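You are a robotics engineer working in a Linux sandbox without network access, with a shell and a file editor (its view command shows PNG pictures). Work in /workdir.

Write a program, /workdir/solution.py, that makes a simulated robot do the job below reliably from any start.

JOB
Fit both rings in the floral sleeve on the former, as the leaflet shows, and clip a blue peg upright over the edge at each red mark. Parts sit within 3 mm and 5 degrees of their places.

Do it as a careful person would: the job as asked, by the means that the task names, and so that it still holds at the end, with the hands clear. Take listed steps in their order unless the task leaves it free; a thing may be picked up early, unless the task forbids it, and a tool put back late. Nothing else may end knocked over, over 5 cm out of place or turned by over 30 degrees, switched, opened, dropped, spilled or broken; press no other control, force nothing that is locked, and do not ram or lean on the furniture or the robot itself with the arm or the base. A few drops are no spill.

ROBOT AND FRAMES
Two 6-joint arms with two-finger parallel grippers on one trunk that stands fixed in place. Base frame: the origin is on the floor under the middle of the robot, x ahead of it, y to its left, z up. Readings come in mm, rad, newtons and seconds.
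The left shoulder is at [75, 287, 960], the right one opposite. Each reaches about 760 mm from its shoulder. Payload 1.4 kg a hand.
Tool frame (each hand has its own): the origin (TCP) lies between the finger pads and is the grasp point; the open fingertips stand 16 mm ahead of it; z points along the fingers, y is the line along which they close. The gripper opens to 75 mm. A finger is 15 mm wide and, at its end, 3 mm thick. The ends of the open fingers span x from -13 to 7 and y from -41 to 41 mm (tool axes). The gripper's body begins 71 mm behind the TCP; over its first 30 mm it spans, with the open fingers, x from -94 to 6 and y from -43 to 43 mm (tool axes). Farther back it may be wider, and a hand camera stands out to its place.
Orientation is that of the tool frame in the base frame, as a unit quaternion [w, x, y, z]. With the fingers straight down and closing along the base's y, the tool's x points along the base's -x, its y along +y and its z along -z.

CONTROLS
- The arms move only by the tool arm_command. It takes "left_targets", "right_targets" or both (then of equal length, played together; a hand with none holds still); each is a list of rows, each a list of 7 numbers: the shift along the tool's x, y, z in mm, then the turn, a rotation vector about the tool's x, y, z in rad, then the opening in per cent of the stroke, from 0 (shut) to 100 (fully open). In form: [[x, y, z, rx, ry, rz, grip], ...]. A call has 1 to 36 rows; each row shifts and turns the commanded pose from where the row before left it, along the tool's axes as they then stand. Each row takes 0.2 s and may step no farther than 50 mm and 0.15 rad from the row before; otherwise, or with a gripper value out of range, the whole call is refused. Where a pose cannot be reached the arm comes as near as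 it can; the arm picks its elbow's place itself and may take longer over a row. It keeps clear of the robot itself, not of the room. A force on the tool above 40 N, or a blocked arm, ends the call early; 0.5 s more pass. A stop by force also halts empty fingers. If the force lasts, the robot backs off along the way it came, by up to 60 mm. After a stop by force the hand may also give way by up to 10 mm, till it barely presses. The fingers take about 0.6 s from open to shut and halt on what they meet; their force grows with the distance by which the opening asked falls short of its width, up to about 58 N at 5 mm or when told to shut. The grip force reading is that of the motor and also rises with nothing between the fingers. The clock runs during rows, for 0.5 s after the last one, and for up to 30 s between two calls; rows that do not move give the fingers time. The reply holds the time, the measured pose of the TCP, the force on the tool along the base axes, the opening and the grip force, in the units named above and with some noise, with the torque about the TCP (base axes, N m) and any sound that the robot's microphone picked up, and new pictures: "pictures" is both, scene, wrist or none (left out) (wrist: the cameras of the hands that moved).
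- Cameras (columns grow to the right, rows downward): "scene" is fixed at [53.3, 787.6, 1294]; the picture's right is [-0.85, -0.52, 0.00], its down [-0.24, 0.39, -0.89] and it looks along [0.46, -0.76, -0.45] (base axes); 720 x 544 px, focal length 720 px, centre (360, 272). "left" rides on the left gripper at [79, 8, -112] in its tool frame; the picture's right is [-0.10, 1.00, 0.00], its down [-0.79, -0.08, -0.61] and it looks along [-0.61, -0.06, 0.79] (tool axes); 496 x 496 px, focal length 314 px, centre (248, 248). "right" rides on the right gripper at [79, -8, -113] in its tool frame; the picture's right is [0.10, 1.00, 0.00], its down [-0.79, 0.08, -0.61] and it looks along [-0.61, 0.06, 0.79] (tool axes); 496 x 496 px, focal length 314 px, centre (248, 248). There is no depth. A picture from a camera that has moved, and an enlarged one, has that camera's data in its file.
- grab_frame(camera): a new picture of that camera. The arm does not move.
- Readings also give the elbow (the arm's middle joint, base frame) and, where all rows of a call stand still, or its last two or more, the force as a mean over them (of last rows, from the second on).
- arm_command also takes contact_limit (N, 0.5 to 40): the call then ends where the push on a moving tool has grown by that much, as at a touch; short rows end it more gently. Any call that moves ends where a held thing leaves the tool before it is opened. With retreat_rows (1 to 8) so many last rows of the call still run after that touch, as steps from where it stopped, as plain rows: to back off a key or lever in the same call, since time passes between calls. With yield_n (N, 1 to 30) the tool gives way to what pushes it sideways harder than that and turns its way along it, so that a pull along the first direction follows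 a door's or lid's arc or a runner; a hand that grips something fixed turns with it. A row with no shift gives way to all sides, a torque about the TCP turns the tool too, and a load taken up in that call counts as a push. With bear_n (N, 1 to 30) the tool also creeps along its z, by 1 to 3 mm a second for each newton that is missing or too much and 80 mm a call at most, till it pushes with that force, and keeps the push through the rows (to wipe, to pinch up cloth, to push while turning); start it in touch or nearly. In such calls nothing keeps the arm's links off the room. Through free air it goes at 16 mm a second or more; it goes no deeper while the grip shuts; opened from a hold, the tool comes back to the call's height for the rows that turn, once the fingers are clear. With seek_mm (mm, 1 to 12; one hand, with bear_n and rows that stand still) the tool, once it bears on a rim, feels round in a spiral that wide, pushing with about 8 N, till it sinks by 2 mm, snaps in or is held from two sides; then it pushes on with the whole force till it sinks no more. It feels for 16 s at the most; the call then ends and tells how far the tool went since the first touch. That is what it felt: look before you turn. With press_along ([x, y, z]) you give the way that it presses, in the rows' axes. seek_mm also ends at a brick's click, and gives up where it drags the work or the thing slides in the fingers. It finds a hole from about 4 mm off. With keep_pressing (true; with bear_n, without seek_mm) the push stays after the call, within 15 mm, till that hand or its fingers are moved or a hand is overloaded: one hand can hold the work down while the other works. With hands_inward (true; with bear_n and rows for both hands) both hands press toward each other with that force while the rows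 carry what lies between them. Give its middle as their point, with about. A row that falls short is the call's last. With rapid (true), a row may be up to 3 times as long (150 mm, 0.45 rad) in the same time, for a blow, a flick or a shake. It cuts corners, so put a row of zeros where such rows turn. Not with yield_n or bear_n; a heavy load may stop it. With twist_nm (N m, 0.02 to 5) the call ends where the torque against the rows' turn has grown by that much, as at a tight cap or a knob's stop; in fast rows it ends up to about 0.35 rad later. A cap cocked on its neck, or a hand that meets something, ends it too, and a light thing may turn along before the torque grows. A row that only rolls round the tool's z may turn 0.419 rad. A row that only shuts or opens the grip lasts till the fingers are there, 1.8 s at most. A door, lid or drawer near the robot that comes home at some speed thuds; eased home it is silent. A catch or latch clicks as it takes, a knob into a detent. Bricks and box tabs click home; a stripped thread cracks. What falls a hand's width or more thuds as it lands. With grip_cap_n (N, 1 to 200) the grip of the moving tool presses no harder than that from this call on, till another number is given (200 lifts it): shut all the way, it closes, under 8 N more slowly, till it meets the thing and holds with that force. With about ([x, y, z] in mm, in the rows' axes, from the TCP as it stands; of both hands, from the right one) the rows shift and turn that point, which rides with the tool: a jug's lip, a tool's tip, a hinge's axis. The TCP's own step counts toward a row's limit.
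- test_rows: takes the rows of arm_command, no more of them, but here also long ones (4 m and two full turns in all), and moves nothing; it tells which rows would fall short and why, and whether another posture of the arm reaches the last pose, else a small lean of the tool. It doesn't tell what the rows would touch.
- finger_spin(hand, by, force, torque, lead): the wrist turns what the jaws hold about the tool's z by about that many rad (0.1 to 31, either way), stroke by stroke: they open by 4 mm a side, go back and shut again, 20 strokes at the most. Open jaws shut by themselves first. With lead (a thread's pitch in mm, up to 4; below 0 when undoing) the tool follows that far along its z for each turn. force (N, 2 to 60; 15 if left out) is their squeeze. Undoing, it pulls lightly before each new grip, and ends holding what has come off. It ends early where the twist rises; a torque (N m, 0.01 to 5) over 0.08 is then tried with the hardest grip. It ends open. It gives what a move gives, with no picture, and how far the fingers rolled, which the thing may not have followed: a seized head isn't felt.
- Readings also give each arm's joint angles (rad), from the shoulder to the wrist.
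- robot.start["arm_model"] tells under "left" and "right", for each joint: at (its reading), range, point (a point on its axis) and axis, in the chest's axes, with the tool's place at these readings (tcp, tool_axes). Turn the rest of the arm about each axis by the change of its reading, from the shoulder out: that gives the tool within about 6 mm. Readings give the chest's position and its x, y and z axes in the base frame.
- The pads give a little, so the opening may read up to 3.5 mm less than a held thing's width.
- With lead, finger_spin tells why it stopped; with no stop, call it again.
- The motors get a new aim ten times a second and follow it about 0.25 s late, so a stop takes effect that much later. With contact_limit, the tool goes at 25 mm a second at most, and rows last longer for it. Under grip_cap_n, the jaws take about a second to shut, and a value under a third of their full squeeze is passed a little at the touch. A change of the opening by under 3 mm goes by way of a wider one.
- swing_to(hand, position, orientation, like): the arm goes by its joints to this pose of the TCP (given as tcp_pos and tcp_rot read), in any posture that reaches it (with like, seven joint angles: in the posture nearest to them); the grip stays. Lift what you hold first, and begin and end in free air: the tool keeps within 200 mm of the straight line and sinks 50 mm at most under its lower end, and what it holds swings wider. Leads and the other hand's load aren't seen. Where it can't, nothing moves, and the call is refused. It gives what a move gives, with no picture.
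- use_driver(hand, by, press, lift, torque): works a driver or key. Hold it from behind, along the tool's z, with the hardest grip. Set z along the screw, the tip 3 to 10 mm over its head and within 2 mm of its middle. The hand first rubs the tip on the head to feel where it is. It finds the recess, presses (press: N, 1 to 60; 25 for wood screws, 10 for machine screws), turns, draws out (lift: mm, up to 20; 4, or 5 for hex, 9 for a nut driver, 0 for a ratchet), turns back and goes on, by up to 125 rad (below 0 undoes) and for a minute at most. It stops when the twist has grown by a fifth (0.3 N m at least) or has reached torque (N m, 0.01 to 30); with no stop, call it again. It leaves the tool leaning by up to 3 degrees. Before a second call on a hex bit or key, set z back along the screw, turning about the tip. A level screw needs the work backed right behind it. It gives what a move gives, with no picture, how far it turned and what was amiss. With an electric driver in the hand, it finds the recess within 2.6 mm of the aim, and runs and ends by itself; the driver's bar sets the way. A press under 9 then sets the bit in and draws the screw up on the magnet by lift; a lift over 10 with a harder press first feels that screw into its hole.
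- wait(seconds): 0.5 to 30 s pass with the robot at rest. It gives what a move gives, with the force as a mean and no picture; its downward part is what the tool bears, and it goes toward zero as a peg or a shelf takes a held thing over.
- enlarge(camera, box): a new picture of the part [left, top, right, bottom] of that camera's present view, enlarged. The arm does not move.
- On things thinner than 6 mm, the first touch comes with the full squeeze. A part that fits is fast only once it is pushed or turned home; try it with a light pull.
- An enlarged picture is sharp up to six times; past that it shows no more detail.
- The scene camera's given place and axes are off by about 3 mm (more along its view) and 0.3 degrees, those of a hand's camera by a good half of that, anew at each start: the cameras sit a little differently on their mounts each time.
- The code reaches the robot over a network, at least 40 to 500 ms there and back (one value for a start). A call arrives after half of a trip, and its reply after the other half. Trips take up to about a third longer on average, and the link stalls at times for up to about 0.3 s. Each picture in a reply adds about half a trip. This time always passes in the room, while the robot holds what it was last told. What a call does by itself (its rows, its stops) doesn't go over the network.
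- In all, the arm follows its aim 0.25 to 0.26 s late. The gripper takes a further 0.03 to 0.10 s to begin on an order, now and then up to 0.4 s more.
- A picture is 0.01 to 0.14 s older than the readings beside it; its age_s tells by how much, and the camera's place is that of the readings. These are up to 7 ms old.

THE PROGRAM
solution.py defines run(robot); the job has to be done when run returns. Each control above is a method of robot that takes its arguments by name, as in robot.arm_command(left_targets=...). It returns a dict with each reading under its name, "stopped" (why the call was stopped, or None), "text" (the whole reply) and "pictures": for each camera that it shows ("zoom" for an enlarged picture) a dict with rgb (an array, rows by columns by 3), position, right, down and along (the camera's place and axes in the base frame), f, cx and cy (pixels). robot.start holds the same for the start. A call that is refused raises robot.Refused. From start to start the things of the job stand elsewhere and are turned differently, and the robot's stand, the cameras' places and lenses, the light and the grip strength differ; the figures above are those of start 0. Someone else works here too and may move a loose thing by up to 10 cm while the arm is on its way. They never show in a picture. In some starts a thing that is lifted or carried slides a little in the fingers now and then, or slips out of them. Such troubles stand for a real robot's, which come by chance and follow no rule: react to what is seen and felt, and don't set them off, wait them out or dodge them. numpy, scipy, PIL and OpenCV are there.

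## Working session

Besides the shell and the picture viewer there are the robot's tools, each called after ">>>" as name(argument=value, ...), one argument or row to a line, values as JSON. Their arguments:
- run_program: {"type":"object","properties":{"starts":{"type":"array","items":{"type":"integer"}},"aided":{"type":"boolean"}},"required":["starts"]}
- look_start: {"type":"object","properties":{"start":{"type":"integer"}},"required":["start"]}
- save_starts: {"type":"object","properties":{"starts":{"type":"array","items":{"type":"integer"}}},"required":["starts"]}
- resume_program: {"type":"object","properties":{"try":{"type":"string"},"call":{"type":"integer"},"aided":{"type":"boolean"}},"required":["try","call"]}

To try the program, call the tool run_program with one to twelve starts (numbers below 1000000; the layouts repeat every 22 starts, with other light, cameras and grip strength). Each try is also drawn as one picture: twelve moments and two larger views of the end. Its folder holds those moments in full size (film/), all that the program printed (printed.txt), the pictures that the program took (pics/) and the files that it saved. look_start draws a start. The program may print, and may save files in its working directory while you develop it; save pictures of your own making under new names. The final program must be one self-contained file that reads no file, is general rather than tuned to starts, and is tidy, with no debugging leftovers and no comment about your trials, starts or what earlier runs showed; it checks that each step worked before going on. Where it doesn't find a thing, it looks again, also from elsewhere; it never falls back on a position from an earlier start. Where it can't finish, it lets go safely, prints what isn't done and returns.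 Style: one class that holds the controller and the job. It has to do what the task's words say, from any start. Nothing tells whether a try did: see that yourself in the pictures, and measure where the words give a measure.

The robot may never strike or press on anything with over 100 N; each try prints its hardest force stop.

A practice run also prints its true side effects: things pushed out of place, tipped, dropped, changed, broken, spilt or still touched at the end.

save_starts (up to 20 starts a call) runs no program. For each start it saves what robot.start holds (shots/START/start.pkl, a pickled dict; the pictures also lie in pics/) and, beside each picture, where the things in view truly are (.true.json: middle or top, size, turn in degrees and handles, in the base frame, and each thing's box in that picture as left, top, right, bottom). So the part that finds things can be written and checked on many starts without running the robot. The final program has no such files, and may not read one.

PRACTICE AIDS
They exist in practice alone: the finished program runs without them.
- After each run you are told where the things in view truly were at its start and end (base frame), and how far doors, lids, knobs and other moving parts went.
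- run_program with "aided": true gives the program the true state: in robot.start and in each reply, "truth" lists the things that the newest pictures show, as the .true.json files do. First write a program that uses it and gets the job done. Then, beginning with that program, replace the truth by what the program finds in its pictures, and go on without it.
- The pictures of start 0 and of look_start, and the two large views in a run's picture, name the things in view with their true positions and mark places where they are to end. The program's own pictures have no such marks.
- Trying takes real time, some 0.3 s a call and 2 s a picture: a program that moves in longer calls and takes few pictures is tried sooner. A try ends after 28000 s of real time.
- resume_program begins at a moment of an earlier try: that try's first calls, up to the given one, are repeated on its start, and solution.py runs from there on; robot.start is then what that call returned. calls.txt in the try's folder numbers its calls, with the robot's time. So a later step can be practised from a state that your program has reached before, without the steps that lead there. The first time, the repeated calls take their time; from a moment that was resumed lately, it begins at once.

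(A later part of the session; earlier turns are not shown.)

```bash
cd /workdir && cat pegs.py dev.py build.py m6.py m2.py
```

```text
    # ------------------------------------------------------------ turning the former

    def stand_by(self, hand):
        """Puts a hand where it is out of the other's way and its camera sees the top of the former."""
        aside, distance = (-25, 440) if hand == 'left' else (45, 500)
        goal = self.vantage(hand, Z * 110, aside * DEG, distance, 33 * DEG)
        if np.linalg.norm(goal[:3, 3] - self.tool(hand)[:3, 3]) > 40:
            self.travel(hand, goal)

    def post_tilt(self, hand, *angles):
        return self.best_tilt(hand, lambda tilt: [raised(post_pinch(a, tilt), 10) for a in angles], 42, 70)

    def turn_former(self, hand, post, goal):
        """Turns the former by one of its posts, till that post stands at the goal's bearing."""
        self.stand_by(other(hand))
        if self.turning:
            self.find_turn(other(hand))
        for _ in range(3):
            begin = yaw_of(self.world['former'].pose) + post * 120 * DEG
            angle = wrap(goal - begin)
            if abs(angle) < 5 * DEG:
                return
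            tilt = self.post_tilt(hand, begin, goal).tilt
            self.debug('turn', hand, post, begin / DEG, goal / DEG, tilt / DEG)

            def grasp(turned=0.0):
                return self.world['former'].pose @ post_pinch(post * 120 * DEG + turned, tilt)

            self.arms[hand].grip = 100 * 28 / STROKE
            self.travel(hand, self.lifted(hand, grasp(), 26))
            self.look(hand)
            axes = turn(Z * begin)
            self.settle(hand, raised(grasp(), 20), spread([2.5, 2, 4], 1.2), CORNER, axes)
            self.descend(hand, raised(grasp(), 0.5), spread([2.5, 2, 1.5], 1.2), axes)
            self.grip(hand, 'post', POST_WIDTH - 2.5, POST_WIDTH + 2.5)
            self.turning = angle
            arc = np.linspace(0, angle + 2.5 * DEG * np.sign(angle), int(abs(angle) / (4 * DEG)) + 2)
            self.go(hand, *[raised(grasp(turned), -3) for turned in arc[1:]])
            self.set_grip(hand, 28)
            self.rise(hand, 30)
            self.find_turn(other(hand))
        raise Trouble('the former does not turn')

    def find_turn(self, hand):
        """Measures how far the former has turned, and checks that all on it has come along."""
        parts = ('former', 'sleeve', 'spoked')
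        before = {name: self.world[name] for name in (*parts, *self.clipped.values())}

        def suppose(angle, unsure):
            motion = about(before['former'].pose[:3, 3], Z * angle)
            for name, item in before.items():
                more = doubt([1.2, 1.2, 0], [0, 0, unsure * (name != 'sleeve')])
                self.world[name] = moved(item, motion @ item.pose, item.doubt + more)

        view, best = self.snap(hand, Z * 100, 270), None
        for angle in np.linspace(self.turning, 0, int(abs(self.turning) / (12 * DEG)) + 2):
            suppose(angle, 3.5)
            trial = self.match(hand, view, self.camera(hand), {name: self.world[name] for name in ('board', *parts)})
            self.debug_look(hand, view, trial)
            if best is None or trial.score > best.score:
                best = trial
            if found(trial.things['former'], 0.8) and found(trial.things['spoked'], 0.8):
                break
        suppose(wrap(yaw_of(best.things['former'].pose) - yaw_of(before['former'].pose)), 1.5)
        self.turning = 0
        self.look(hand, view=view)
        self.debug('turned', 'former', self.world['former'].pose[:3, 3], yaw_of(self.world['former'].pose) / DEG, yaw_of(self.world['spoked'].pose) / DEG)
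        self.check_seats()

    def check_seats(self):
        """Stops the work where the spoked ring or the sleeve has left its seat."""
        for name in ('spoked', 'sleeve'):
            if not self.in_place(name, 9, 6) and self.world[name].seen > 100:
                raise Trouble(f'the {NAMES[name]} has left its seat')

    # ------------------------------------------------------------ the pegs

    def peg_place(self, mark, lean=PEG_CLIPPED / 2):
        """The pose of a peg whose jaws close evenly on the ring and the sleeve at that mark.

        At the usual lean its outer half stands upright against the sleeve.
        """
        ring, sleeve = self.world['spoked'].pose, self.world['sleeve'].pose
        angle = yaw_of(ring) + MARKS[mark]
        rim = apply(sleeve, SLEEVE * spoke(angle - yaw_of(sleeve)) + Z * SLEEVE_HEIGHT)
        wall = min((rim - ring[:3, 3]) @ spoke(angle), SLEEVE)
        pivot = ring[:3, 3] * [1, 1, 0] + ((wall + RING - WIRE) / 2 + PEG_RISE * lean) * spoke(angle)
        return pose(pivot + Z * ((RIM + rim[2]) / 2 + PEG_RISE), turn(Z * angle) @ turn(Y * lean))

    def peg_aim(self, mark):
        """Where a peg is let go: it rises and leans out a little as it bites."""
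        return raised(self.peg_place(mark, self.variant.lean * DEG), -0.7)

    def peg_tilt(self, hand, angle):
        """The tilt with which that hand best clips a peg on at that bearing."""
        place = pose(SLEEVE * spoke(angle) + Z * (RIM + PEG_RISE + 22), turn(Z * angle) @ turn(Y * PEG_ON_RAIL / 2))
        rack = [racked_peg(2) @ pose(yaw=10 * DEG)] if hand == 'left' else []
        return self.best_tilt(hand, lambda tilt: [p @ peg_pinch(-np.pi / 2, tilt) for p in [place] + rack], 36, 72)

    def grab_peg(self, hand, peg, hold):
        """Comes down on a standing peg and pinches its handles, which opens its jaws."""
        self.arms[hand].grip = 100 * 32 / STROKE
        grasp = self.world[peg].pose @ hold
        hover = next((z for z in (22, 34, 46) if self.clearance(hand, raised(grasp, z), 32, peg) > 10), 58)
        self.travel(hand, self.lifted(hand, grasp, hover))
        for unsure in (doubt([0.3, 0.6, 1.2], 0.5), doubt([1, 6, 3], [5, 2, 2])):
            self.world[peg].doubt = self.world[peg].doubt + unsure
            self.look(hand)
            if found(self.world[peg], 0.45, 15):
                break
        else:
            raise Trouble('a peg is not in its place')
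        rest = self.world[peg].pose
        self.go(hand, raised(rest @ hold, 14), raised(rest @ hold, 1), pace=12)
        self.settle(hand, rest @ hold, spread([2, 1.5, 1.3], 1.5), CORNER, rest[:3, :3])
        self.grip(hand, peg, 3, 10)
        held = inv(self.tool(hand)) @ rest
        held = about(CORNER, np.cross(held[:3, 0], Y * np.sign(held[1, 0]))) @ held
        held[1, 3] = 0
        self.hold(hand, peg, thing(peg_solids(PEG_OPEN), held), doubt(0.25, 0.2), 1.2, 2.0)

    def release_peg(self, hand, gape):
        """Eases the squeeze off, so that the jaws close without a jolt, and lifts the fingers clear."""
        peg = self.arms[hand].held
        if self.variant.gentle and gape == PEG_CLIPPED:
            for force in (14, 6, 1):
                self.set_grip(hand, 0, grip_cap_n=force)
                self.debug('eased', self.width(hand), self.readings[hand + '_finger_force'])
            self.let_go(hand, 16)
            self.set_grip(hand, 28, grip_cap_n=200)
        else:
            self.let_go(hand, 28)
        self.world[peg] = thing(peg_solids(gape), self.world[peg].pose, doubt([1.2, 1.2, 1.8], 2.5), doubt([0.2, 0.2, 0.3], 0.25))
        self.rise(hand, 24)

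    def rail_hold(self, hand, peg, place, tilt):
        """A pinch at that tilt on the peg, were it standing at that place on the rail, or None."""
        for askew, spare, room in ((5, 20, 8), (10, 8, 1)):
            hold = peg_pinch((askew - 90) * DEG, tilt)
            if self.reach(hand, place @ hold, raised(place @ hold, 26)) > spare and self.clearance(hand, place @ hold, 32, peg) > room:
                return hold

    def slide_peg(self, hand, peg, tilt):
        """Slides a peg along the rail to where the fingers can take it at that tilt."""
        start = self.world[peg].pose
        places = (pose([PEG_SLOTS[0][0], y, PEG_SLOTS[0][2]], racked_peg(0)[:3, :3])
                  for y in np.arange(RAIL_END, start[1, 3], 15.0)[::-1])
        places = [place for place in places if self.rail_hold(hand, peg, place, tilt) is not None][:3]
        if not places:
            raise Trouble('a peg cannot be taken from the rail')
        holds = [peg_pinch(heading * DEG, lean * DEG) for heading in (-85, 85) for lean in (40, 30, 20, 10)]
        hold = max(holds, key=lambda h: min(30, self.reach(hand, raised(start @ h, 22), places[-1] @ h)))
        self.debug('slide', peg, start[1, 3], places[-1][1, 3], bearing(hold[:3, 2]) / DEG, np.arccos(-hold[2, 2]) / DEG)
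        self.grab_peg(hand, peg, hold)
        goal = pose(places[-1][:3, 3] - self.carried(hand).pose[:3, 3]) @ self.tool(hand)
        self.go(hand, goal, pace=20)
        self.settle(hand, goal, spread([2, 4, 2], 2), CORNER)
        self.release_peg(hand, PEG_ON_RAIL)
        place = pose([places[-1][0, 3], *self.world[peg].pose[1:3, 3]], places[-1][:3, :3])
        self.world[peg] = moved(self.world[peg], place, doubt([0.3, 2, 1.5], [3, 0.5, 0.5]))

    def fetch_peg(self, hand, tilt):
        """Takes a peg off the rail: the left hand from the left end of the row, the right from the right end."""
        if not self.racked:
            raise Trouble('no peg is left on the rail')
        peg = (max if hand == 'left' else min)(self.racked, key=lambda name: self.world[name].pose[1, 3])
        if self.rail_hold(hand, peg, self.world[peg].pose, tilt) is None:
            self.slide_peg(hand, peg, tilt)
        hold = self.rail_hold(hand, peg, self.world[peg].pose, tilt)
        if hold is None:
            raise Trouble('a peg cannot be taken from the rail')
        self.debug('fetch', hand, peg, tilt / DEG, bearing(hold[:3, 2]) / DEG)
        self.grab_peg(hand, peg, hold)
        self.racked.remove(peg)
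        self.rise(hand, 26)

    def aim_peg(self, hand, mark, height, within, point):
        """Watches the held peg and corrects the hand, till that point of the peg stands so high over its aim."""
        arm = self.arms[hand]
        for attempt in range(8):
            self.watch(hand, self.peg_place(mark)[:3, 3] * [0.5, 0.5, 0.9], 200, own=attempt % 2 == 0)
            aim = raised(self.peg_aim(mark), height)
            error = offset(inv(aim) @ self.carried(hand).pose @ pose(point), pose(point))
            self.debug('peg error', height, error[:3], error[3:] / DEG)
            if (np.abs(error) < within * (1 + attempt / 10)).all():
                return
            self.settle(hand, aim @ inv(arm.load.pose), 0.85 * within, apply(arm.load.pose, point), aim[:3, :3], tries=4)
        raise Trouble('a peg does not line up')

    def lower_peg(self, hand, mark):
        """Lines the held peg's open jaws up over the edge at a mark, and lowers them astride it."""
        arm = self.arms[hand]

        def stage(height):
            return raised(self.peg_aim(mark), height) @ inv(arm.load.pose)

        self.travel(hand, self.lifted(hand, stage(0), 34))
        self.unsure_hold(hand, 1.2, 2.0)
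        self.watch(hand, self.peg_place(mark)[:3, 3] * [0.5, 0.5, 0.9], 200)
        within, jaws = spread([1.1, 2, 3.5], [1.8, 1.8, 3]), -Z * 30
        self.go(hand, stage(22), pace=8)
        self.settle(hand, stage(22), 0.8 * within, apply(arm.load.pose, jaws), self.peg_aim(mark)[:3, :3])
        self.aim_peg(hand, mark, 22, within, jaws)
        self.rise(hand, stage(1.5)[2, 3] - self.tool(hand)[2, 3], pace=5)

    def peg_sits(self, mark, shift=2.4, turn_deg=4.2):
        """Whether the peg at that mark was last seen at its place."""
        peg = self.world[self.clipped[mark]]
        error = offset(inv(self.peg_place(mark, (self.variant.lean + 0.8) * DEG)) @ peg.pose, np.eye(4))
        self.debug('peg placed', mark, error[:3], error[3:] / DEG, peg.seen, peg.share)
        return np.linalg.norm(error[:3]) < shift and np.linalg.norm(error[3:]) < turn_deg * DEG

    def clip_peg(self, hand, mark):
        """Clips a peg from the rail over the edge at a mark, and sets it right where it is not."""
        arm = self.arms[hand]
        tilt = self.peg_tilt(hand, yaw_of(self.peg_place(mark))).tilt
        self.stand_by(other(hand))
        for _ in range(3):
            if mark in self.clipped:
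                self.grab_peg(hand, self.clipped[mark], peg_pinch(-np.pi / 2, tilt))
                del self.clipped[mark]
            else:
                if arm.held is None:
                    self.fetch_peg(hand, tilt)
                self.lower_peg(hand, mark)
            self.aim_peg(hand, mark, 0, spread([1.4, 1.0, 1.0], [1.6, 1.5, 3]), -Z * 8)
            peg = self.clipped[mark] = arm.held
            self.release_peg(hand, PEG_CLIPPED)
            self.look(other(hand), Z * 105, 270)
            seen = found(self.world[peg], 0.55)
            self.look(hand)
            self.check_seats()
            if not seen and not found(self.world[peg], 0.55):
                raise Trouble('a peg did not stay on the edge')
            if self.peg_sits(mark):
                return

    def plan_pegs(self):
        """The bearings at which the right and the left hand stop turning each post, and the hand for the peg before it."""
        def post(hand, angle):
            return self.post_tilt(hand, angle).cost

        def peg(hand, angle):
            return self.peg_tilt(hand, angle).cost

        def strain(*costs):
            return max(costs) + 0.1 * sum(costs)

        last = min(np.array([120, 125]) * DEG, key=lambda a: 8 * (a > 121 * DEG) + strain(
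            post('left', a), post('right', a + 120 * DEG), peg('right', a + 20 * DEG), min(peg(h, a - 20 * DEG) for h in HANDS)))
        half = min(np.arange(160, 201, 10) * DEG, key=lambda a: strain(post('left', a), post('right', a), peg('right', a - 60 * DEG)))
        return half, last, min(HANDS, key=lambda hand: peg(hand, last - 20 * DEG))

    # ------------------------------------------------------------ the job

    def steps(self):
        """The leaflet's steps. The former is turned to bring each mark within reach, and ends as it stood."""
        for step in (self.survey, self.fit_plain_ring, self.fit_sleeve, self.fit_spoked_ring):
            yield step,
        half, last, hand = self.plan_pegs()
        self.debug('plan', half / DEG, last / DEG, hand)
        for post in (2, 0, 1):
            yield self.turn_former, 'right', post, half
            yield self.clip_peg, 'right', (3 * post - 2) % 9
            yield self.turn_former, 'left', post, last
            yield self.clip_peg, hand, (3 * post - 1) % 9
            yield self.clip_peg, 'right', 3 * post

    def recover(self):
        """After a step has failed: finds out what the hands still hold, and lifts them clear."""
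        for hand, arm in self.arms.items():
            if arm.held is not None and self.width(hand) < 0.45 * arm.held_width:
                self.debug('LOST', hand, arm.held, self.carried(hand).pose[:3, 3])
                name = arm.held
                self.let_go(hand, 20)
                self.racked.discard(name)
                if name not in NAMES:
                    del self.world[name]
            elif arm.held is None and arm.grip == 0:
                self.set_grip(hand, min(self.width(hand) + 14, STROKE), grip_cap_n=200)
            if arm.sightings and self.clearance(hand, self.tool(hand), self.width(hand)) < 25:
                self.rise(hand, 20)
                self.go(hand, self.lifted(hand, self.tool(hand), 35), pace=20)

    def attempt(self, step, *arguments):
        """Does a step; where it fails, recovers and does it anew."""
        for tries_left in (3, 2, 1, 0):
            try:
                return step(*arguments)
            except (Trouble, self.robot.Refused) as trouble:
                print(f'{step.__name__}: {trouble}')
                self.debug('TROUBLE', trouble)
                self.recover()
                if not tries_left:
                    raise

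    def withdraw(self):
        """Puts back whatever a hand still holds, and takes the hands away from the work."""
        for hand, arm in self.arms.items():
            if arm.held is not None:
                self.travel(hand, self.lifted(hand, arm.origin, 40))
                self.settle(hand, raised(arm.origin, 30), spread([1.5, 1.5, 4], 1.5), CORNER)
                self.descend(hand, arm.origin, spread(2, 2), np.eye(3))
                self.let_go(hand, arm.held_width + 14)
                self.rise(hand, 30)
            if arm.sightings:
                self.stand_by(hand)

    def undone(self):
        """What is not done, after a last look with both cameras."""
        if 'spoked' in self.fitted:
            for hand in HANDS:
                self.look(hand, Z * 105, 270)
            self.fitted -= {name for name in ('sleeve', 'spoked') if not self.in_place(name, 3, 5)}
        amiss = [f'the {NAMES[name]} is not in its place' for name in HOME if name not in self.fitted]
        amiss += [f'the peg at mark {mark + 1} sits amiss' for mark in self.clipped if not self.peg_sits(mark, 3, 5)]
        return amiss + [f'mark {mark + 1} has no peg' for mark in range(9) if mark not in self.clipped]

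    def run(self):
        try:
            for step in self.steps():
                self.debug_step(step)
                self.attempt(*step)
        except (Trouble, self.robot.Refused):
            print('The job is given up.')
        try:
            self.attempt(self.withdraw)
        except (Trouble, self.robot.Refused):
            print('The hands could not be withdrawn.')
        amiss = self.undone()
        print('Not done: ' + '; '.join(amiss) + '.' if amiss else 'Done.')
import pickle, base64, zlib, time as _time, traceback
from PIL import Image as _Image
np.set_printoptions(precision=2, suppress=True, linewidth=220)
_n=[0]
_log=open('log.txt','w',buffering=1)
def _debug(self,*a):
    print(f'[{self.robot.count} t{self.readings.get("time_s",0):.0f}]',*[round(float(x),2) if isinstance(x,(float,np.floating)) else x for x in a],file=_log)
Job.debug=_debug
_last=[None,None]
def _debug_look(self, hand, view, result, load=None):
    if load is None or _last[0] is not view:
        _n[0]+=1; _last[0]=view; _last[1]=view.rgb.copy()
    im=_last[1]
    if result.edges is not None:
        for p,h in zip(result.edges.pixel.round().astype(int),result.edges.hit): im[p[1],p[0]]=((0,255,0) if load is None else (255,255,0)) if h else (255,0,255)
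    _Image.fromarray(im[::-1,::-1]).save(f'L{_n[0]:03d}_{hand[0]}.jpg',quality=90,subsampling=0)
    items=result.things.items() if isinstance(result.things,dict) else zip(self.world,result.things)
    e=offset(result.camera.pose@inv(self.arms[hand].mount),self.tool(hand)) if load is None else offset(result.things['load'].pose,load.pose)
    self.debug(f'  L{_n[0]}{hand[0]} sc{result.score:.2f} {e[:3].round(1)}{(e[3:]/DEG).round(1)}',' '.join(f'{k}:{t.seen}/{t.share:.2f}' for k,t in items if t.seen and (isinstance(k,str) or t.doubt.any())))
Job.debug_look=_debug_look
Job.verbose=False
def _debug_settle(self,hand,error,change,done):
    if self.verbose: self.debug('    s',error.round(1),(change*1000).round(1),(done*1000).round(1),'sag',(self.arms[hand].sag*1000).round(0))
Job.debug_settle=_debug_settle
Job.debug_settled=lambda self,hand,n,e: self.debug('   settled',n,e[:3].round(1),(e[3:]/DEG).round(1))
def skeleton(j,hand,q):
    ch=j.arms[hand].chain; m=np.eye(4); pts=[]
    for p,ax,an in zip(ch.points,ch.axes,q-ch.at):
        pts.append(apply(m,p)); m=m@about(p,ax*an)
    T=j.truly(hand,j.posture(hand,q)); pts=apply(inv(j.board),pts)
    wrist=apply(T,ch.wrist)
    sp=[(p,45) for p in np.linspace(pts[2],pts[3],8)]+[(p,50) for p in np.linspace(pts[3],wrist,3)]+[(p,45) for p in np.linspace(wrist,apply(T,[-44,0,-110]),4)]
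    sp+=[(apply(T,c),r) for c,r in (((-44,0,-86),62),((-22,0,-40),45),((0,0,0),24),((86,0,-122),22))]
    return np.array([np.r_[p,r] for p,r in sp])
def arm_gap(j,hand,q):
    a,b=skeleton(j,hand,q),skeleton(j,other(hand),j.arms[other(hand)].q)
    return (np.linalg.norm(a[:,None,:3]-b[:,:3],axis=2)-a[:,3:]-b[:,3]).min()
Job.checks=False
def _debug_go(self,hand,qs):
    if not self.checks or len(qs)<2: return
    ch=self.arms[hand].chain
    p=np.array([inverse(ch,forward(ch,q)[0])[1:] for q in qs]).min(0)
    who=' '.join(f.name for f in traceback.extract_stack()[-5:-2])
    if p[0]<3 or p[1]<0.02: self.debug('UNREACH',hand,p.round(2),who)
    if self.world and self.arms[hand].sightings:
        c=[self.clearance(hand,self.truly(hand,self.posture(hand,q)),max(self.width(hand),self.arms[hand].grip*0.75)) for q in qs]
        if min(c)<10: self.debug('NEAR',hand,np.round(c).astype(int).tolist(),who)
        g=min(arm_gap(self,hand,q) for q in qs)
        if g<45: self.debug('ARMS',hand,round(g),who)
Job.debug_go=_debug_go
_sends=open('sends.txt','w',buffering=1)
def _debug_send(self,hand,n):
    a=self.arms[hand]; print(self.robot.count,int(hand=='right'),n,self.readings['time_s'],*a.aim.round(5),*a.q.round(5),*self.readings[hand+'_contact_force'],*self.readings[hand+'_ft_torque'],file=_sends)
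Job.debug_send=_debug_send
class Counted:
    def __init__(s,robot,count=0): s._r=robot; s.count=count; s.start=robot.start; s.Refused=robot.Refused; s.truth={}
    def __getattr__(s,n):
        f=getattr(s._r,n)
        def g(*a,**k):
            s.count+=1
            return f(*a,**k)
        return g
def save(j,tag):
    d=dict(vars(j)); r=d.pop('robot'); d['readings']={k:v for k,v in d['readings'].items() if k not in('pictures','truth')}
    for a in j.arms.values(): a.lens=Rec(f=a.lens.f,centre=a.lens.centre,size=a.lens.size); a.bodies={}
    open(f'state_{r.count}_{tag}.pkl','wb').write(pickle.dumps((r.count,d))); j.debug('=== saved',tag)
def restore(robot,blob):
    count,d=pickle.loads(zlib.decompress(base64.b64decode(blob)))
    j=Job.__new__(Job); vars(j).update(d); j.robot=Counted(robot,count)
    for a in j.arms.values(): a.sag=getattr(a,'sag',np.zeros(6))
    return j
def begin(robot):
    return restore(robot,STATE) if STATE else Job(Counted(robot))
Job.debug_slid=lambda self,yes: yes and self.debug('SLID')
def _debug_step(self,step):
    if self.world and hasattr(self.robot,'_r'): save(self,f'before_{step[0].__name__}')
    self.debug('#####',step[0].__name__,*step[1:])
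Job.debug_step=_debug_step
Job.variant=Rec(lean=3.0,gentle=True)
import sys,re,base64,zlib
# usage: build.py main.py [state.pkl|-] [out]
files=['vis.py','arm.py','kit.py','core.py','job.py','pegs.py','dev.py',sys.argv[1]]
parts=[open(f).read() for f in files]
out=parts[0]
for f,p in zip(files[1:],parts[1:]):
    p=re.sub(r'^from (vis|arm|kit|core|job) import \*\n','',p,flags=re.M)
    out+=p if f in('job.py','pegs.py') else '\n\n'+p.lstrip('\n')
out+='\nSTATE=%r\n'%(base64.b64encode(zlib.compress(open(sys.argv[2],'rb').read())).decode() if len(sys.argv)>2 and sys.argv[2]!='-' else '')
open(sys.argv[3] if len(sys.argv)>3 else 'solution.py','w').write(out)
TABLE=[([252.8, 99.5, 1013.2, 252.4, -473.7, 978.2], (4.85, 1)), ([271.7, 31.8, 982.3, 216.8, -509.9, 980.6], (4.85, 1)), ([271.0, 38.4, 982.4, 221.7, -509.6, 980.9], (3, 1)), ([271.6, 39.2, 982.3, 218.3, -509.3, 980.9], (3, 1)), ([271.8, -15.6, 983.6, 179.8, -529.8, 980.6], (3, 1)), ([272.7, 20.0, 982.5, 202.1, -515.9, 1002.4], (3, 1)), ([269.4, 50.7, 982.2, 237.2, -494.8, 980.6], (1, 1)), ([265.0, 69.7, 981.7, 255.2, -474.7, 980.1], (1, 1)), ([271.4, -3.1, 983.3, 296.1, -336.3, 1003.7], (3, 0)), ([270.4, 41.0, 982.2, 222.6, -506.0, 980.3], (3, 0)), ([270.9, 26.4, 974.6, 188.1, -524.2, 980.4], (1, 0)), ([313.5, 110.7, 982.3, 252.0, -470.3, 1019.6], (1, 0))]
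def run(robot):
    j=begin(robot)
    here=np.r_[robot.start['left_tcp_pos'],robot.start['right_tcp_pos']]
    lean,gentle=min(TABLE,key=lambda t:np.linalg.norm(here-t[0]))[1]
    j.variant=Rec(lean=lean,gentle=gentle); j.debug('VARIANT',lean,gentle)
    j.run()
def run(robot):
    j=begin(robot)
    def steps():
        for step in ('survey','fit_plain_ring','fit_sleeve','fit_spoked_ring'):
            yield getattr(j,step),
        yield from j.peg_steps()
    for step,*args in steps():
        j.debug('#####',step.__name__,*args)
        step(*args); save(j,step.__name__)
```

```bash
cd /workdir && sed -n 318,425p vis.py; ls runs | tail -30; cat dry.py replay.py
```

```text
    e = e[((pixel > 3) & (pixel < view.size - 4)).all(1) & ((e[:, :3] - eye) @ camera[:3, 2] > 25)]
    for item in list(screens) + list(things):
        e = e[~hidden(item, item.solids, eye, e[:, :3])]
        blue = np.flatnonzero(e[:, 9] == BLUE)
        behind = eye + 5 * (e[blue, :3] + 1.3 * unit(e[blue, 6:9]) - eye)
        e = np.delete(e, blue[hidden(item, [s for s in item.solids if s.tint == BLUE], eye, behind)], 0)
    return e


def pictured(view, camera, e, motions):
    """Those edges in the picture, after each owner's motion."""
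    owner = e[:, 10].astype(int)
    motions = np.reshape(motions, (-1, 4, 4))[owner]
    point, tangent, outward = (e[:, :9].reshape(-1, 3, 3) @ motions[:, :3, :3].transpose(0, 2, 1)).transpose(1, 0, 2)
    point = point + motions[:, :3, 3]
    pixel = project(view, camera, point)
    normal = unit(project(view, camera, point + 0.1 * tangent) - pixel)[:, ::-1] * [1, -1]
    side = np.sign(((project(view, camera, point + 0.1 * outward) - pixel) * normal).sum(1)) * outward.any(1)
    return Rec(point=point, pixel=pixel, normal=normal * np.where(side < 0, -1, 1)[:, None], owner=owner,
               tint=(e[:, 9] * (side != 0)).astype(int))


def pixel_rates(view, camera, edges, things, scale):
    """How the pixels move with the unknowns, which the scale turns into steps of the camera and of each thing."""
    local = apply(inv(camera), edges.point)
    by_point = np.zeros((len(local), 2, 3))
    by_point[:, 0, 0] = by_point[:, 1, 1] = 1
    by_point[:, :, 2] = -local[:, :2] / local[:, 2:]
    by_point = by_point @ camera[:3, :3].T * (view.f / local[:, 2])[:, None, None]

    def rates(origin):
        return np.concatenate([by_point, np.cross((edges.point - origin)[:, None], by_point)], 2)

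    origins = np.reshape([item.pose[:3, 3] for item in things], (-1, 3))[edges.owner]
    scale = scale.reshape(len(things) + 1, 6, -1)
    return rates(origins) @ scale[edges.owner + 1] - rates(camera[:3, 3]) @ scale[0]


def edge_strength(slope, tint):
    """Strength of an edge from the channels' slope along the outward normal."""
    signed = -(slope * SIGNAL[tint]).sum(-1)
    return np.where(tint == ANY, np.sqrt((slope ** 2).sum(-1)), signed.clip(0))


def edge_candidates(view, edges, reach, count=4):
    """The strongest edges along each normal: their distances in pixels, and their weights."""
    steps = np.arange(-reach - 1, reach + 1.01, 0.5)
    along = edges.normal[:, ::-1] * [1, -1]
    profile = 0
    for side in (-1.2, 0, 1.2):
        grid = (edges.pixel + side * along)[:, None] + steps[:, None] * edges.normal[:, None]
        profile = profile + cv2.remap(view.channels, grid.astype(np.float32), None, cv2.INTER_LINEAR,
                                      borderMode=cv2.BORDER_REPLICATE) / 3
    strength = edge_strength(profile[:, 2:] - profile[:, :-2], edges.tint[:, None])
    before, here, after = strength[:, :-2], strength[:, 1:-1], strength[:, 2:]
    peaks = np.where((here > before) & (here >= after) & (here > 0.012), here, 0)
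    where = steps[2:-2] + 0.25 * (after - before) / np.maximum(2 * here - before - after, 1e-6)
    best = np.argsort(-peaks, axis=1)[:, :count]
    peaks = np.take_along_axis(peaks, best, 1)
    return np.take_along_axis(where, best, 1).clip(-reach, reach), peaks / (peaks + 0.06)


def response_map(view, shrink, tint):
    """For each of 16 normal directions, a coarse map of how strong an edge of that tint lies nearby."""
    if (shrink, tint) not in view.maps:
        channels = cv2.resize(view.channels, None, fx=2 / shrink, fy=2 / shrink, interpolation=cv2.INTER_AREA)
        du, dv = (cv2.Sobel(channels, cv2.CV_32F, *order) / 8 for order in ((1, 0), (0, 1)))
        if tint == ANY:
            uu, uv, vv = (du * du).sum(2), (du * dv).sum(2), (dv * dv).sum(2)
            strength, angle = np.sqrt(uu + vv), np.arctan2(2 * uv, uu - vv) / 2
        else:
            u, v = -du @ SIGNAL[tint].astype(np.float32), -dv @ SIGNAL[tint].astype(np.float32)
            strength, angle = np.hypot(u, v), np.arctan2(v, u)
        strength = strength ** 2 / (strength ** 2 + (0.03 if tint == ANY else 0.06) ** 2)
        maps, cos, sin = [], np.cos(angle), np.sin(angle)
        for k in range(8 if tint == ANY else 16):
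            match = cv2.addWeighted(cos, np.cos(k * np.pi / 8), sin, np.sin(k * np.pi / 8), 0)
            match = np.square(np.square(np.square(match if tint == ANY else match.clip(0))))
            near = cv2.dilate(strength * match, np.ones((3, 3)))
            near = cv2.resize(near - 0.7 * cv2.blur(near, (15, 15)), None, fx=0.5, fy=0.5, interpolation=cv2.INTER_AREA)
            maps.append(np.pad(cv2.GaussianBlur(near, (0, 0), 0.7), 1))
        view.maps[shrink, tint] = np.array(maps * (16 // len(maps)))
    return view.maps[shrink, tint]


def coarse_steps(view, edges, rates, keep=4):
    """Searches a grid of steps (in standard deviations) for those that lay the edges on the picture's."""
    chosen = np.flatnonzero(edges.tint != RED)
    chosen = chosen[np.linspace(0, len(chosen) - 1, min(len(chosen), 300)).astype(int)]
    flat = rates[chosen].reshape(-1, rates.shape[2])
    _, sizes, ways = np.linalg.svd(flat / np.sqrt(len(chosen)), full_matrices=False)
    sizes, ways = sizes[:6].clip(1e-6), ways[:6]
    bins = np.round(np.arctan2(edges.normal[chosen, 1], edges.normal[chosen, 0]) / (np.pi / 8)).astype(int) % 16
    tints, which = np.unique(edges.tint[chosen], return_inverse=True)
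    steps, span = np.zeros((1, ways.shape[1])), 2.6 * sizes
    for shrink in (8, 4, 2):
        pitch = 0.9 * shrink
        if shrink > 2 and np.prod(2 * np.round(span / (pitch / 2)) + 1) * len(steps) < 6000:
            continue
        maps = np.array([response_map(view, shrink, tint) for tint in tints])
        counts = np.round(span / pitch)
        while np.prod(2 * counts + 1) * len(steps) > 30000:
            counts[np.flatnonzero(counts)[-1]] -= 1
        grid = np.stack(np.meshgrid(*[np.arange(-n, n + 1) for n in counts]), -1).reshape(-1, len(counts))
        steps = (steps[:, None] + grid * pitch / sizes @ ways).reshape(-1, steps.shape[1])
        to_cells = (np.dstack([rates[chosen], edges.pixel[chosen] + 0.5 + shrink]) / shrink).transpose(1, 2, 0).astype(np.float32)
        scores, layers = [], ((16 * which + bins) * maps[0, 0].size).astype(np.int32)
        for part in np.array_split(steps, len(steps) // 2000 + 1):
015_start4
016_start4
017_start4
018_start0
018_start4
019_start0
020_start0
021_start0
021_start1
021_start2
021_start3
021_start4
021_start9
022_start0
023_start0
024_start0
024_start1
024_start11
024_start13
024_start14
024_start16
024_start17
024_start2
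024_start3
024_start4
024_start8
024_start9
025_start0
025_start17
025_start4
from replay import *
S=load_solution(); from sol import *
import pickle
S.FRICTION*=0
LAY=[(634,40),(684,40),(634,-10),(634,-60),(684,-60),(534,-110),(584,-110),(684,-110)]
class Dry(Job):
    checks=True
    def __init__(s,lay,err=(0,0,0)):
        st=pickle.load(open('/workdir/shots/4/start.pkl','rb'))
        Job.__init__(s,Rec(start=st,count=0,Refused=KeyboardInterrupt)); s.board=pose([lay[0]+err[0],lay[1]+err[1],752+err[2]]); s.t=0; s.looks=0; s.next_width=6
    def survey(s):
        s.furnish(); s.world['sleeve']=thing(sleeve_solids(),pose(SLEEVE_REST))
        for h,y,hd in (('left',330,0),('right',-300,10)):
            s.swing(h,inverse(s.arms[h].chain,pose([330, y, BOARD_HEIGHT + 280], tool_axes(hd * DEG, 15 * DEG)))[0])
            s.learn(h,s.tool(h),np.zeros(3),doubt(1,1))
        s.go('left', s.vantage('left', np.array([-40, 0, 40.0]), 0, 480))
    def debug(s,*a):
        if a[0] not in ('peg error','lower','placed','peg placed','eased','grip'): print(f'[{s.t:.0f}]',*[round(float(x),1) if isinstance(x,(float,np.floating)) else x for x in a])
    def debug_settled(s,*a): pass
    def play(s,hand,aims,**o):
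        a=s.arms[hand]; n=0
        for q in aims:
            e=offset(forward(a.chain,q)[0],forward(a.chain,a.q)[0]); n+=max(1,np.ceil(np.linalg.norm(e[3:])/0.148)); a.play=np.clip(a.play+(q-a.q)/PLAY,-1,1); a.q=a.aim=q
        s.t+=0.2*n+0.9; s.robot.count+=1
        s.readings[hand+'_grip_width']=a.grip*.75 or s.grabbed(hand)
    def grabbed(s,hand):
        a=s.arms[hand]
        if a.held is not None: return s.width(hand)
        c=apply(s.tool(hand),CORNER)
        if np.hypot(*c[:2])<50: return 17.4
        d={n:gap(thing([block(c,(1,1,1))],np.eye(4)),i) for n,i in s.world.items() if isinstance(n,int)}
        if d and min(d.values())<6: return 6.0
        return 38.6 if hand=='right' else (1.8 if c[2]<50 else 0.6)
    def swing(s,hand,q): s.arms[hand].q=s.arms[hand].aim=q
    def look(s,hand,*a,**k):
        s.looks+=1; s.t+=1.2
        for i in list(s.world.values())+[x.load for x in s.arms.values() if x.load]: i.seen,i.share=300,1.0
        return Rec(good=True)
    def confirm(s,hand,name,*a):
        p=s.world[name].pose; s.world[name].pose=pose(Z*HOME[name],yaw=yaw_of(p)); Job.confirm(s,hand,name,*a)
    def find_turn(s,hand):
        for n in('former','sleeve','spoked',*s.clipped.values()): s.world[n]=moved(s.world[n],pose(yaw=s.turning)@s.world[n].pose)
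        s.turning=0
if __name__=='__main__':
  for lay in [LAY[int(k)] for k in sys.argv[1]]:
    print('=========',lay); j=Dry(lay); t0=time.process_time()
    j.run()
    print('time',j.t,'looks',j.looks,'calls',j.robot.count,'cpu',time.process_time()-t0)
import sys,pickle,subprocess,os,time
import numpy as np
def load_solution():
    open('/tmp/empty.py','w').write('')
    subprocess.run(['python3','build.py','/tmp/empty.py','-','/tmp/sol.py'],check=True)
    os.makedirs('/tmp/rp',exist_ok=True); cwd=os.getcwd(); os.chdir('/tmp/rp')
    sys.path.insert(0,'/tmp'); import sol
    return sol
from lib import load
def revive(S,path,start):
    count,d=pickle.load(open('/workdir/'+path,'rb'))
    j=S.Job.__new__(S.Job); vars(j).update(d); j.robot=S.Rec(count=count)
    st=pickle.load(open(f'/workdir/shots/{start}/start.pkl','rb'))
    for h,a in j.arms.items():
        a.rows=[]; a.mount0=S.inv(S.forward(a.chain,a.chain.at)[0])@S.make_view(st['pictures'][h]).pose
    return j
def view_of(S,j,hand,path):
    v=S.make_view(load('/workdir/'+path)); a=j.arms[hand]
    a.q=S.inverse(a.chain,v.pose@S.inv(a.mount0))[0]
    return v
```

```bash
cd /workdir && for d in runs/024_start*; do echo "=== $d"; cat $d/printed.txt | tail -8; grep -c . $d/log.txt; tail -1 $d/log.txt | cut -c1-100; done
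```

```text
=== runs/024_start0
fit_plain_ring: the plain ring does not line up
fit_plain_ring: the plain ring does not line up
fit_sleeve: the sleeve is not in its place
fit_sleeve: the sleeve is not in its place
fit_spoked_ring: the spoked ring is not in its place
The job is given up.
Not done: the spoked ring is not in its place; mark 1 has no peg; mark 2 has no peg; mark 3 has no peg; mark 4 has no peg; mark 5 has no peg; mark 6 has no peg; mark 7 has no peg; mark 8 has no peg; mark 9 has no peg.
285
stopped in row 2 (right hand): the force on the tool passed its limit at 40 N (the readings are from
=== runs/024_start1
fit_sleeve: the sleeve is not in its place
fit_sleeve: the sleeve is not in its place
Not done: the sleeve is not in its place; the peg at mark 5 sits amiss; the peg at mark 6 sits amiss.
650
[595 t771] peg placed 3 [ 1.43  1.38 -0.99] [-0.14  1.4   2.14] 43 0.93
=== runs/024_start11
fit_spoked_ring: the spoked ring cannot be brought to the former
fit_spoked_ring: the spoked ring cannot be brought to the former
fit_spoked_ring: the spoked ring cannot be brought to the former
fit_spoked_ring: the spoked ring cannot be brought to the former
The job is given up.
Not done: the spoked ring is not in its place; mark 1 has no peg; mark 2 has no peg; mark 3 has no peg; mark 4 has no peg; mark 5 has no peg; mark 6 has no peg; mark 7 has no peg; mark 8 has no peg; mark 9 has no peg.
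74
[77 t95] TROUBLE the spoked ring cannot be brought to the former
=== runs/024_start13
fit_sleeve: the sleeve is not in its place
fit_sleeve: the sleeve has moved
Not done: the peg at mark 5 sits amiss; the peg at mark 9 sits amiss.
592
[525 t701] peg placed 3 [ 1.81  0.77 -1.1 ] [0.2  2.43 0.68] 28 0.82
=== runs/024_start14
Not done: the sleeve is not in its place.
586
[508 t697] peg placed 3 [ 1.31  0.13 -1.5 ] [-0.25  1.38 -1.21] 51 0.76
=== runs/024_start16
clip_peg: the fingers missed the peg
clip_peg: the fingers missed the peg
clip_peg: the fingers missed the peg
clip_peg: the fingers missed the peg
The job is given up.
Not done: the peg at mark 6 sits amiss; mark 1 has no peg; mark 2 has no peg; mark 3 has no peg; mark 4 has no peg; mark 8 has no peg; mark 9 has no peg.
333
[318 t508] peg placed 6 [ 1.51 -0.2   0.4 ] [-0.16  3.1  -1.11] 62 0.9
=== runs/024_start17
fit_sleeve: the sleeve is not in its place
Not done: the peg at mark 5 sits amiss; the peg at mark 6 sits amiss.
536
[444 t721] peg placed 3 [ 1.53 -0.83 -0.88] [0.86 2.12 2.77] 20 0.95
=== runs/024_start2
clip_peg: the peg is not seen in the fingers
clip_peg: the peg is not seen in the fingers
clip_peg: the peg is not seen in the fingers
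clip_peg: the peg is not seen in the fingers
The job is given up.
Not done: the sleeve is not in its place; the peg at mark 5 sits amiss; the peg at mark 6 sits amiss; the peg at mark 8 sits amiss; the peg at mark 1 sits amiss; the peg at mark 2 sits amiss; mark 3 has no peg; mark 4 has no peg.
580
[533 t749] peg placed 1 [1.56 0.   2.62] [0.69 2.94 3.02] 80 0.81
=== runs/024_start3
fit_sleeve: the sleeve is not in its place
fit_sleeve: the sleeve is not in its place
clip_peg: a peg does not line up
clip_peg: the spoked ring has left its seat
clip_peg: a peg is not in its place
clip_peg: a peg is not in its place
The job is given up.
Not done: the sleeve is not in its place; the spoked ring is not in its place; mark 1 has no peg; mark 2 has no peg; mark 3 has no peg; mark 4 has no peg; mark 6 has no peg; mark 7 has no peg; mark 8 has no peg; mark 9 has no peg.
258
[263 t309] peg placed 4 [-1.12 -0.09 -0.68] [ 0.13 -0.87 -0.17] 61 0.0
=== runs/024_start4
fit_plain_ring: the sleeve has moved
clip_peg: a peg does not line up
Not done: the sleeve is not in its place; the peg at mark 5 sits amiss; the peg at mark 6 sits amiss; the peg at mark 9 sits amiss.
670
[578 t967] peg placed 3 [ 1.17  0.2  -0.93] [0.29 0.26 0.69] 37 0.92
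=== runs/024_start8
    ~~~~~~~~~~^^^^^^^^^^^^^^^^^^^^^^
  File "solution.py", line 1083, in track
    self.debug_look(hand, result.view, best, load)
    ~~~~~~~~~~~~~~~^^^^^^^^^^^^^^^^^^^^^^^^^^^^^^^
  File "solution.py", line 1785, in _debug_look
    for p,h in zip(result.edges.pixel.round().astype(int),result.edges.hit): im[p[1],p[0]]=((0,255,0) if load is None else (255,255,0)) if h else (255,0,255)
                                                                             ~~^^^^^^^^^^^
IndexError: index 502 is out of bounds for axis 1 with size 496
24
[25 t42] SLID
=== runs/024_start9
    ~~~~~~~~~~^^^^^^^^^^^^^^^^^^^^^^
  File "solution.py", line 1083, in track
    self.debug_look(hand, result.view, best, load)
    ~~~~~~~~~~~~~~~^^^^^^^^^^^^^^^^^^^^^^^^^^^^^^^
  File "solution.py", line 1785, in _debug_look
    for p,h in zip(result.edges.pixel.round().astype(int),result.edges.hit): im[p[1],p[0]]=((0,255,0) if load is None else (255,255,0)) if h else (255,0,255)
                                                                             ~~^^^^^^^^^^^
IndexError: index 496 is out of bounds for axis 1 with size 496
63
[71 t109]   L21l sc0.40 [-3.7 -0.1  0.2][ 0.1  0.  -0.4] board:112/0.57 spoked:116/0.34
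```

```bash
cd /workdir && ls runs/024_start14 | grep -v '^L' | head -60; ls runs/024_start14/film runs/024_start14/pics | head -30; cat creep2.py; cat pegz.py | head -40
```

```text
calls.txt
film
film.png
log.txt
pics
printed.txt
sends.txt
solution.py
state_101_before_turn_former.pkl
state_114_before_clip_peg.pkl
state_162_before_turn_former.pkl
state_174_before_clip_peg.pkl
state_212_before_clip_peg.pkl
state_241_before_turn_former.pkl
state_251_before_clip_peg.pkl
state_302_before_turn_former.pkl
state_312_before_clip_peg.pkl
state_33_before_fit_sleeve.pkl
state_342_before_clip_peg.pkl
state_373_before_turn_former.pkl
state_385_before_clip_peg.pkl
state_413_before_turn_former.pkl
state_426_before_clip_peg.pkl
state_464_before_clip_peg.pkl
state_61_before_fit_spoked_ring.pkl
state_6_before_fit_plain_ring.pkl
runs/024_start14/film:
00_0s.png
01_28s.png
02_61s.png
03_90s.png
04_113s.png
05_143s.png
06_210s.png
07_264s.png
08_343s.png
09_428s.png
10_598s.png
11_698s.png

runs/024_start14/pics:
000_left.json
000_left.png
000_right.json
000_right.png
000_scene.json
000_scene.png
002_left.json
002_left.png
004_right.json
004_right.png
007_left.json
007_left.png
009_right.json
009_right.png
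012_left.json
from replay import *
S=load_solution(); from sol import *
import glob,re
run,start=sys.argv[1],int(sys.argv[2])
R=f'runs/{run}'
states=sorted((int(re.search(r'state_(\d+)_',f).group(1)),f) for f in glob.glob(f'/workdir/{R}/state_*'))
log=open(f'/workdir/{R}/log.txt').read()
T={int(a):(int(b),h) for a,b,h in re.findall(r'\[(\d+) t(\d+)\]   L\d+([lr])',log)}
W={}
for a,b in re.findall(r'\[(\d+) t\d+\] (peg \w+.*|turned)',log): W[int(a)]=b
zooms=sorted(int(f[-12:-9]) for f in glob.glob(f'/workdir/{R}/pics/*_zoom.png'))
calls=[int(l.split()[0]) for l in open(f'/workdir/{R}/calls.txt') if 'enlarge' in l]; P=dict(zip(calls,zooms))
last=0; prev=None
def patch(v,cam,az,z0,z1,fo):
    a=az+np.arange(-16,16,0.25)/75; z=np.arange(z0,z1,0.25)
    pts=(75*spoke(a))[None]+Z*z[:,None,None]+fo
    px=project(v,cam,pts).astype(np.float32)
    if px.min()<0 or px.max()>495: return None
    return cv2.remap(v.channels[...,0]+v.channels[...,1],px,None,cv2.INTER_CUBIC)
def shift(a,b):
    if a is None or b is None: return np.array([np.nan]*2)
    f=lambda x: x-cv2.GaussianBlur(x,(0,0),12)
    m=cv2.matchTemplate(f(b),f(a)[24:-24,24:-24],cv2.TM_CCOEFF_NORMED); y,x=np.unravel_index(m.argmax(),m.shape)
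    if m.max()<.75 or min(x,y)==0 or max(x,y)==48: return np.array([np.nan]*2)
    s=lambda l,c,r:0.5*(r-l)/(2*c-l-r)
    return np.array([x-24+s(*m[y,x-1:x+2]),y-24+s(*m[y-1:y+2,x])])*0.25
for n,f in states:
    if 'peg' not in f and 'turn' not in f: last=n; continue
    j=revive(S,f[9:],start); print('--',f.split('/')[-1]); ref=None
    for k in [k for k in calls if last<k<=n]:
        t,h=T[k]; hand='left' if h=='l' else 'right'
        v=view_of(S,j,hand,f'{R}/pics/{P[k]:03d}_zoom.png'); cam=j.camera(hand).pose
        az=bearing(cam[:3,3]); ps=[patch(v,cam,az+d*DEG,72,108,0) for d in (-35,0,35)]
        ref=ref or ps
        print(k,t,h,*[shift(a,b).round(2) for a,b in zip(ref,ps)],W.get(k,'')[:60])
    last=n
from replay import *
S=load_solution(); from sol import *
import glob,re
run,start=sys.argv[1],int(sys.argv[2])
R=f'runs/{run}'
states=sorted((int(re.search(r'state_(\d+)_',f).group(1)),f) for f in glob.glob(f'/workdir/{R}/state_*'))
log=open(f'/workdir/{R}/log.txt').read()
T={int(a):(int(b),h) for a,b,h in re.findall(r'\[(\d+) t(\d+)\]   L\d+([lr])',log)}
zooms=sorted(int(f[-12:-9]) for f in glob.glob(f'/workdir/{R}/pics/*_zoom.png'))
calls=[int(l.split()[0]) for l in open(f'/workdir/{R}/calls.txt') if 'enlarge' in l]; P=dict(zip(calls,zooms))
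for n,f in states:
    if 'peg' not in f and 'turn' not in f: continue
    j=revive(S,f[9:],start)
    k=max(c for c in calls if c<=n); t,h=T[k]; hand='left' if h=='l' else 'right'
    v=view_of(S,j,hand,f'{R}/pics/{P[k]:03d}_zoom.png')
    ring=j.world['spoked']; j.world['spoked']=thing(ring_solids(True),ring.pose,doubt(.5,.5))
    for m,p in j.clipped.items(): j.world[100+m]=thing(peg_solids(11*DEG),ring.pose@p,doubt(0.3,0.3))
    res=j.look(hand,view=v); cam=res.camera
    out=[]
    for m in j.clipped:
        it=j.world[100+m]; best=None
        for dz in (0,):
            r=j.match(hand,v,cam,{100+m:moved(it,raised(it.pose,dz),doubt([1,1,3],2))})
            if best is None or r.score>best.score: best=r
        p=best.things[100+m]; j.world[100+m]=p
        out.append(f'{m}:{p.pose[2,3]-157:+.1f}({p.seen}/{p.share:.2f})')
    print(n,f.split('_',3)[-1][:-4],h,P[k],' '.join(out))
```

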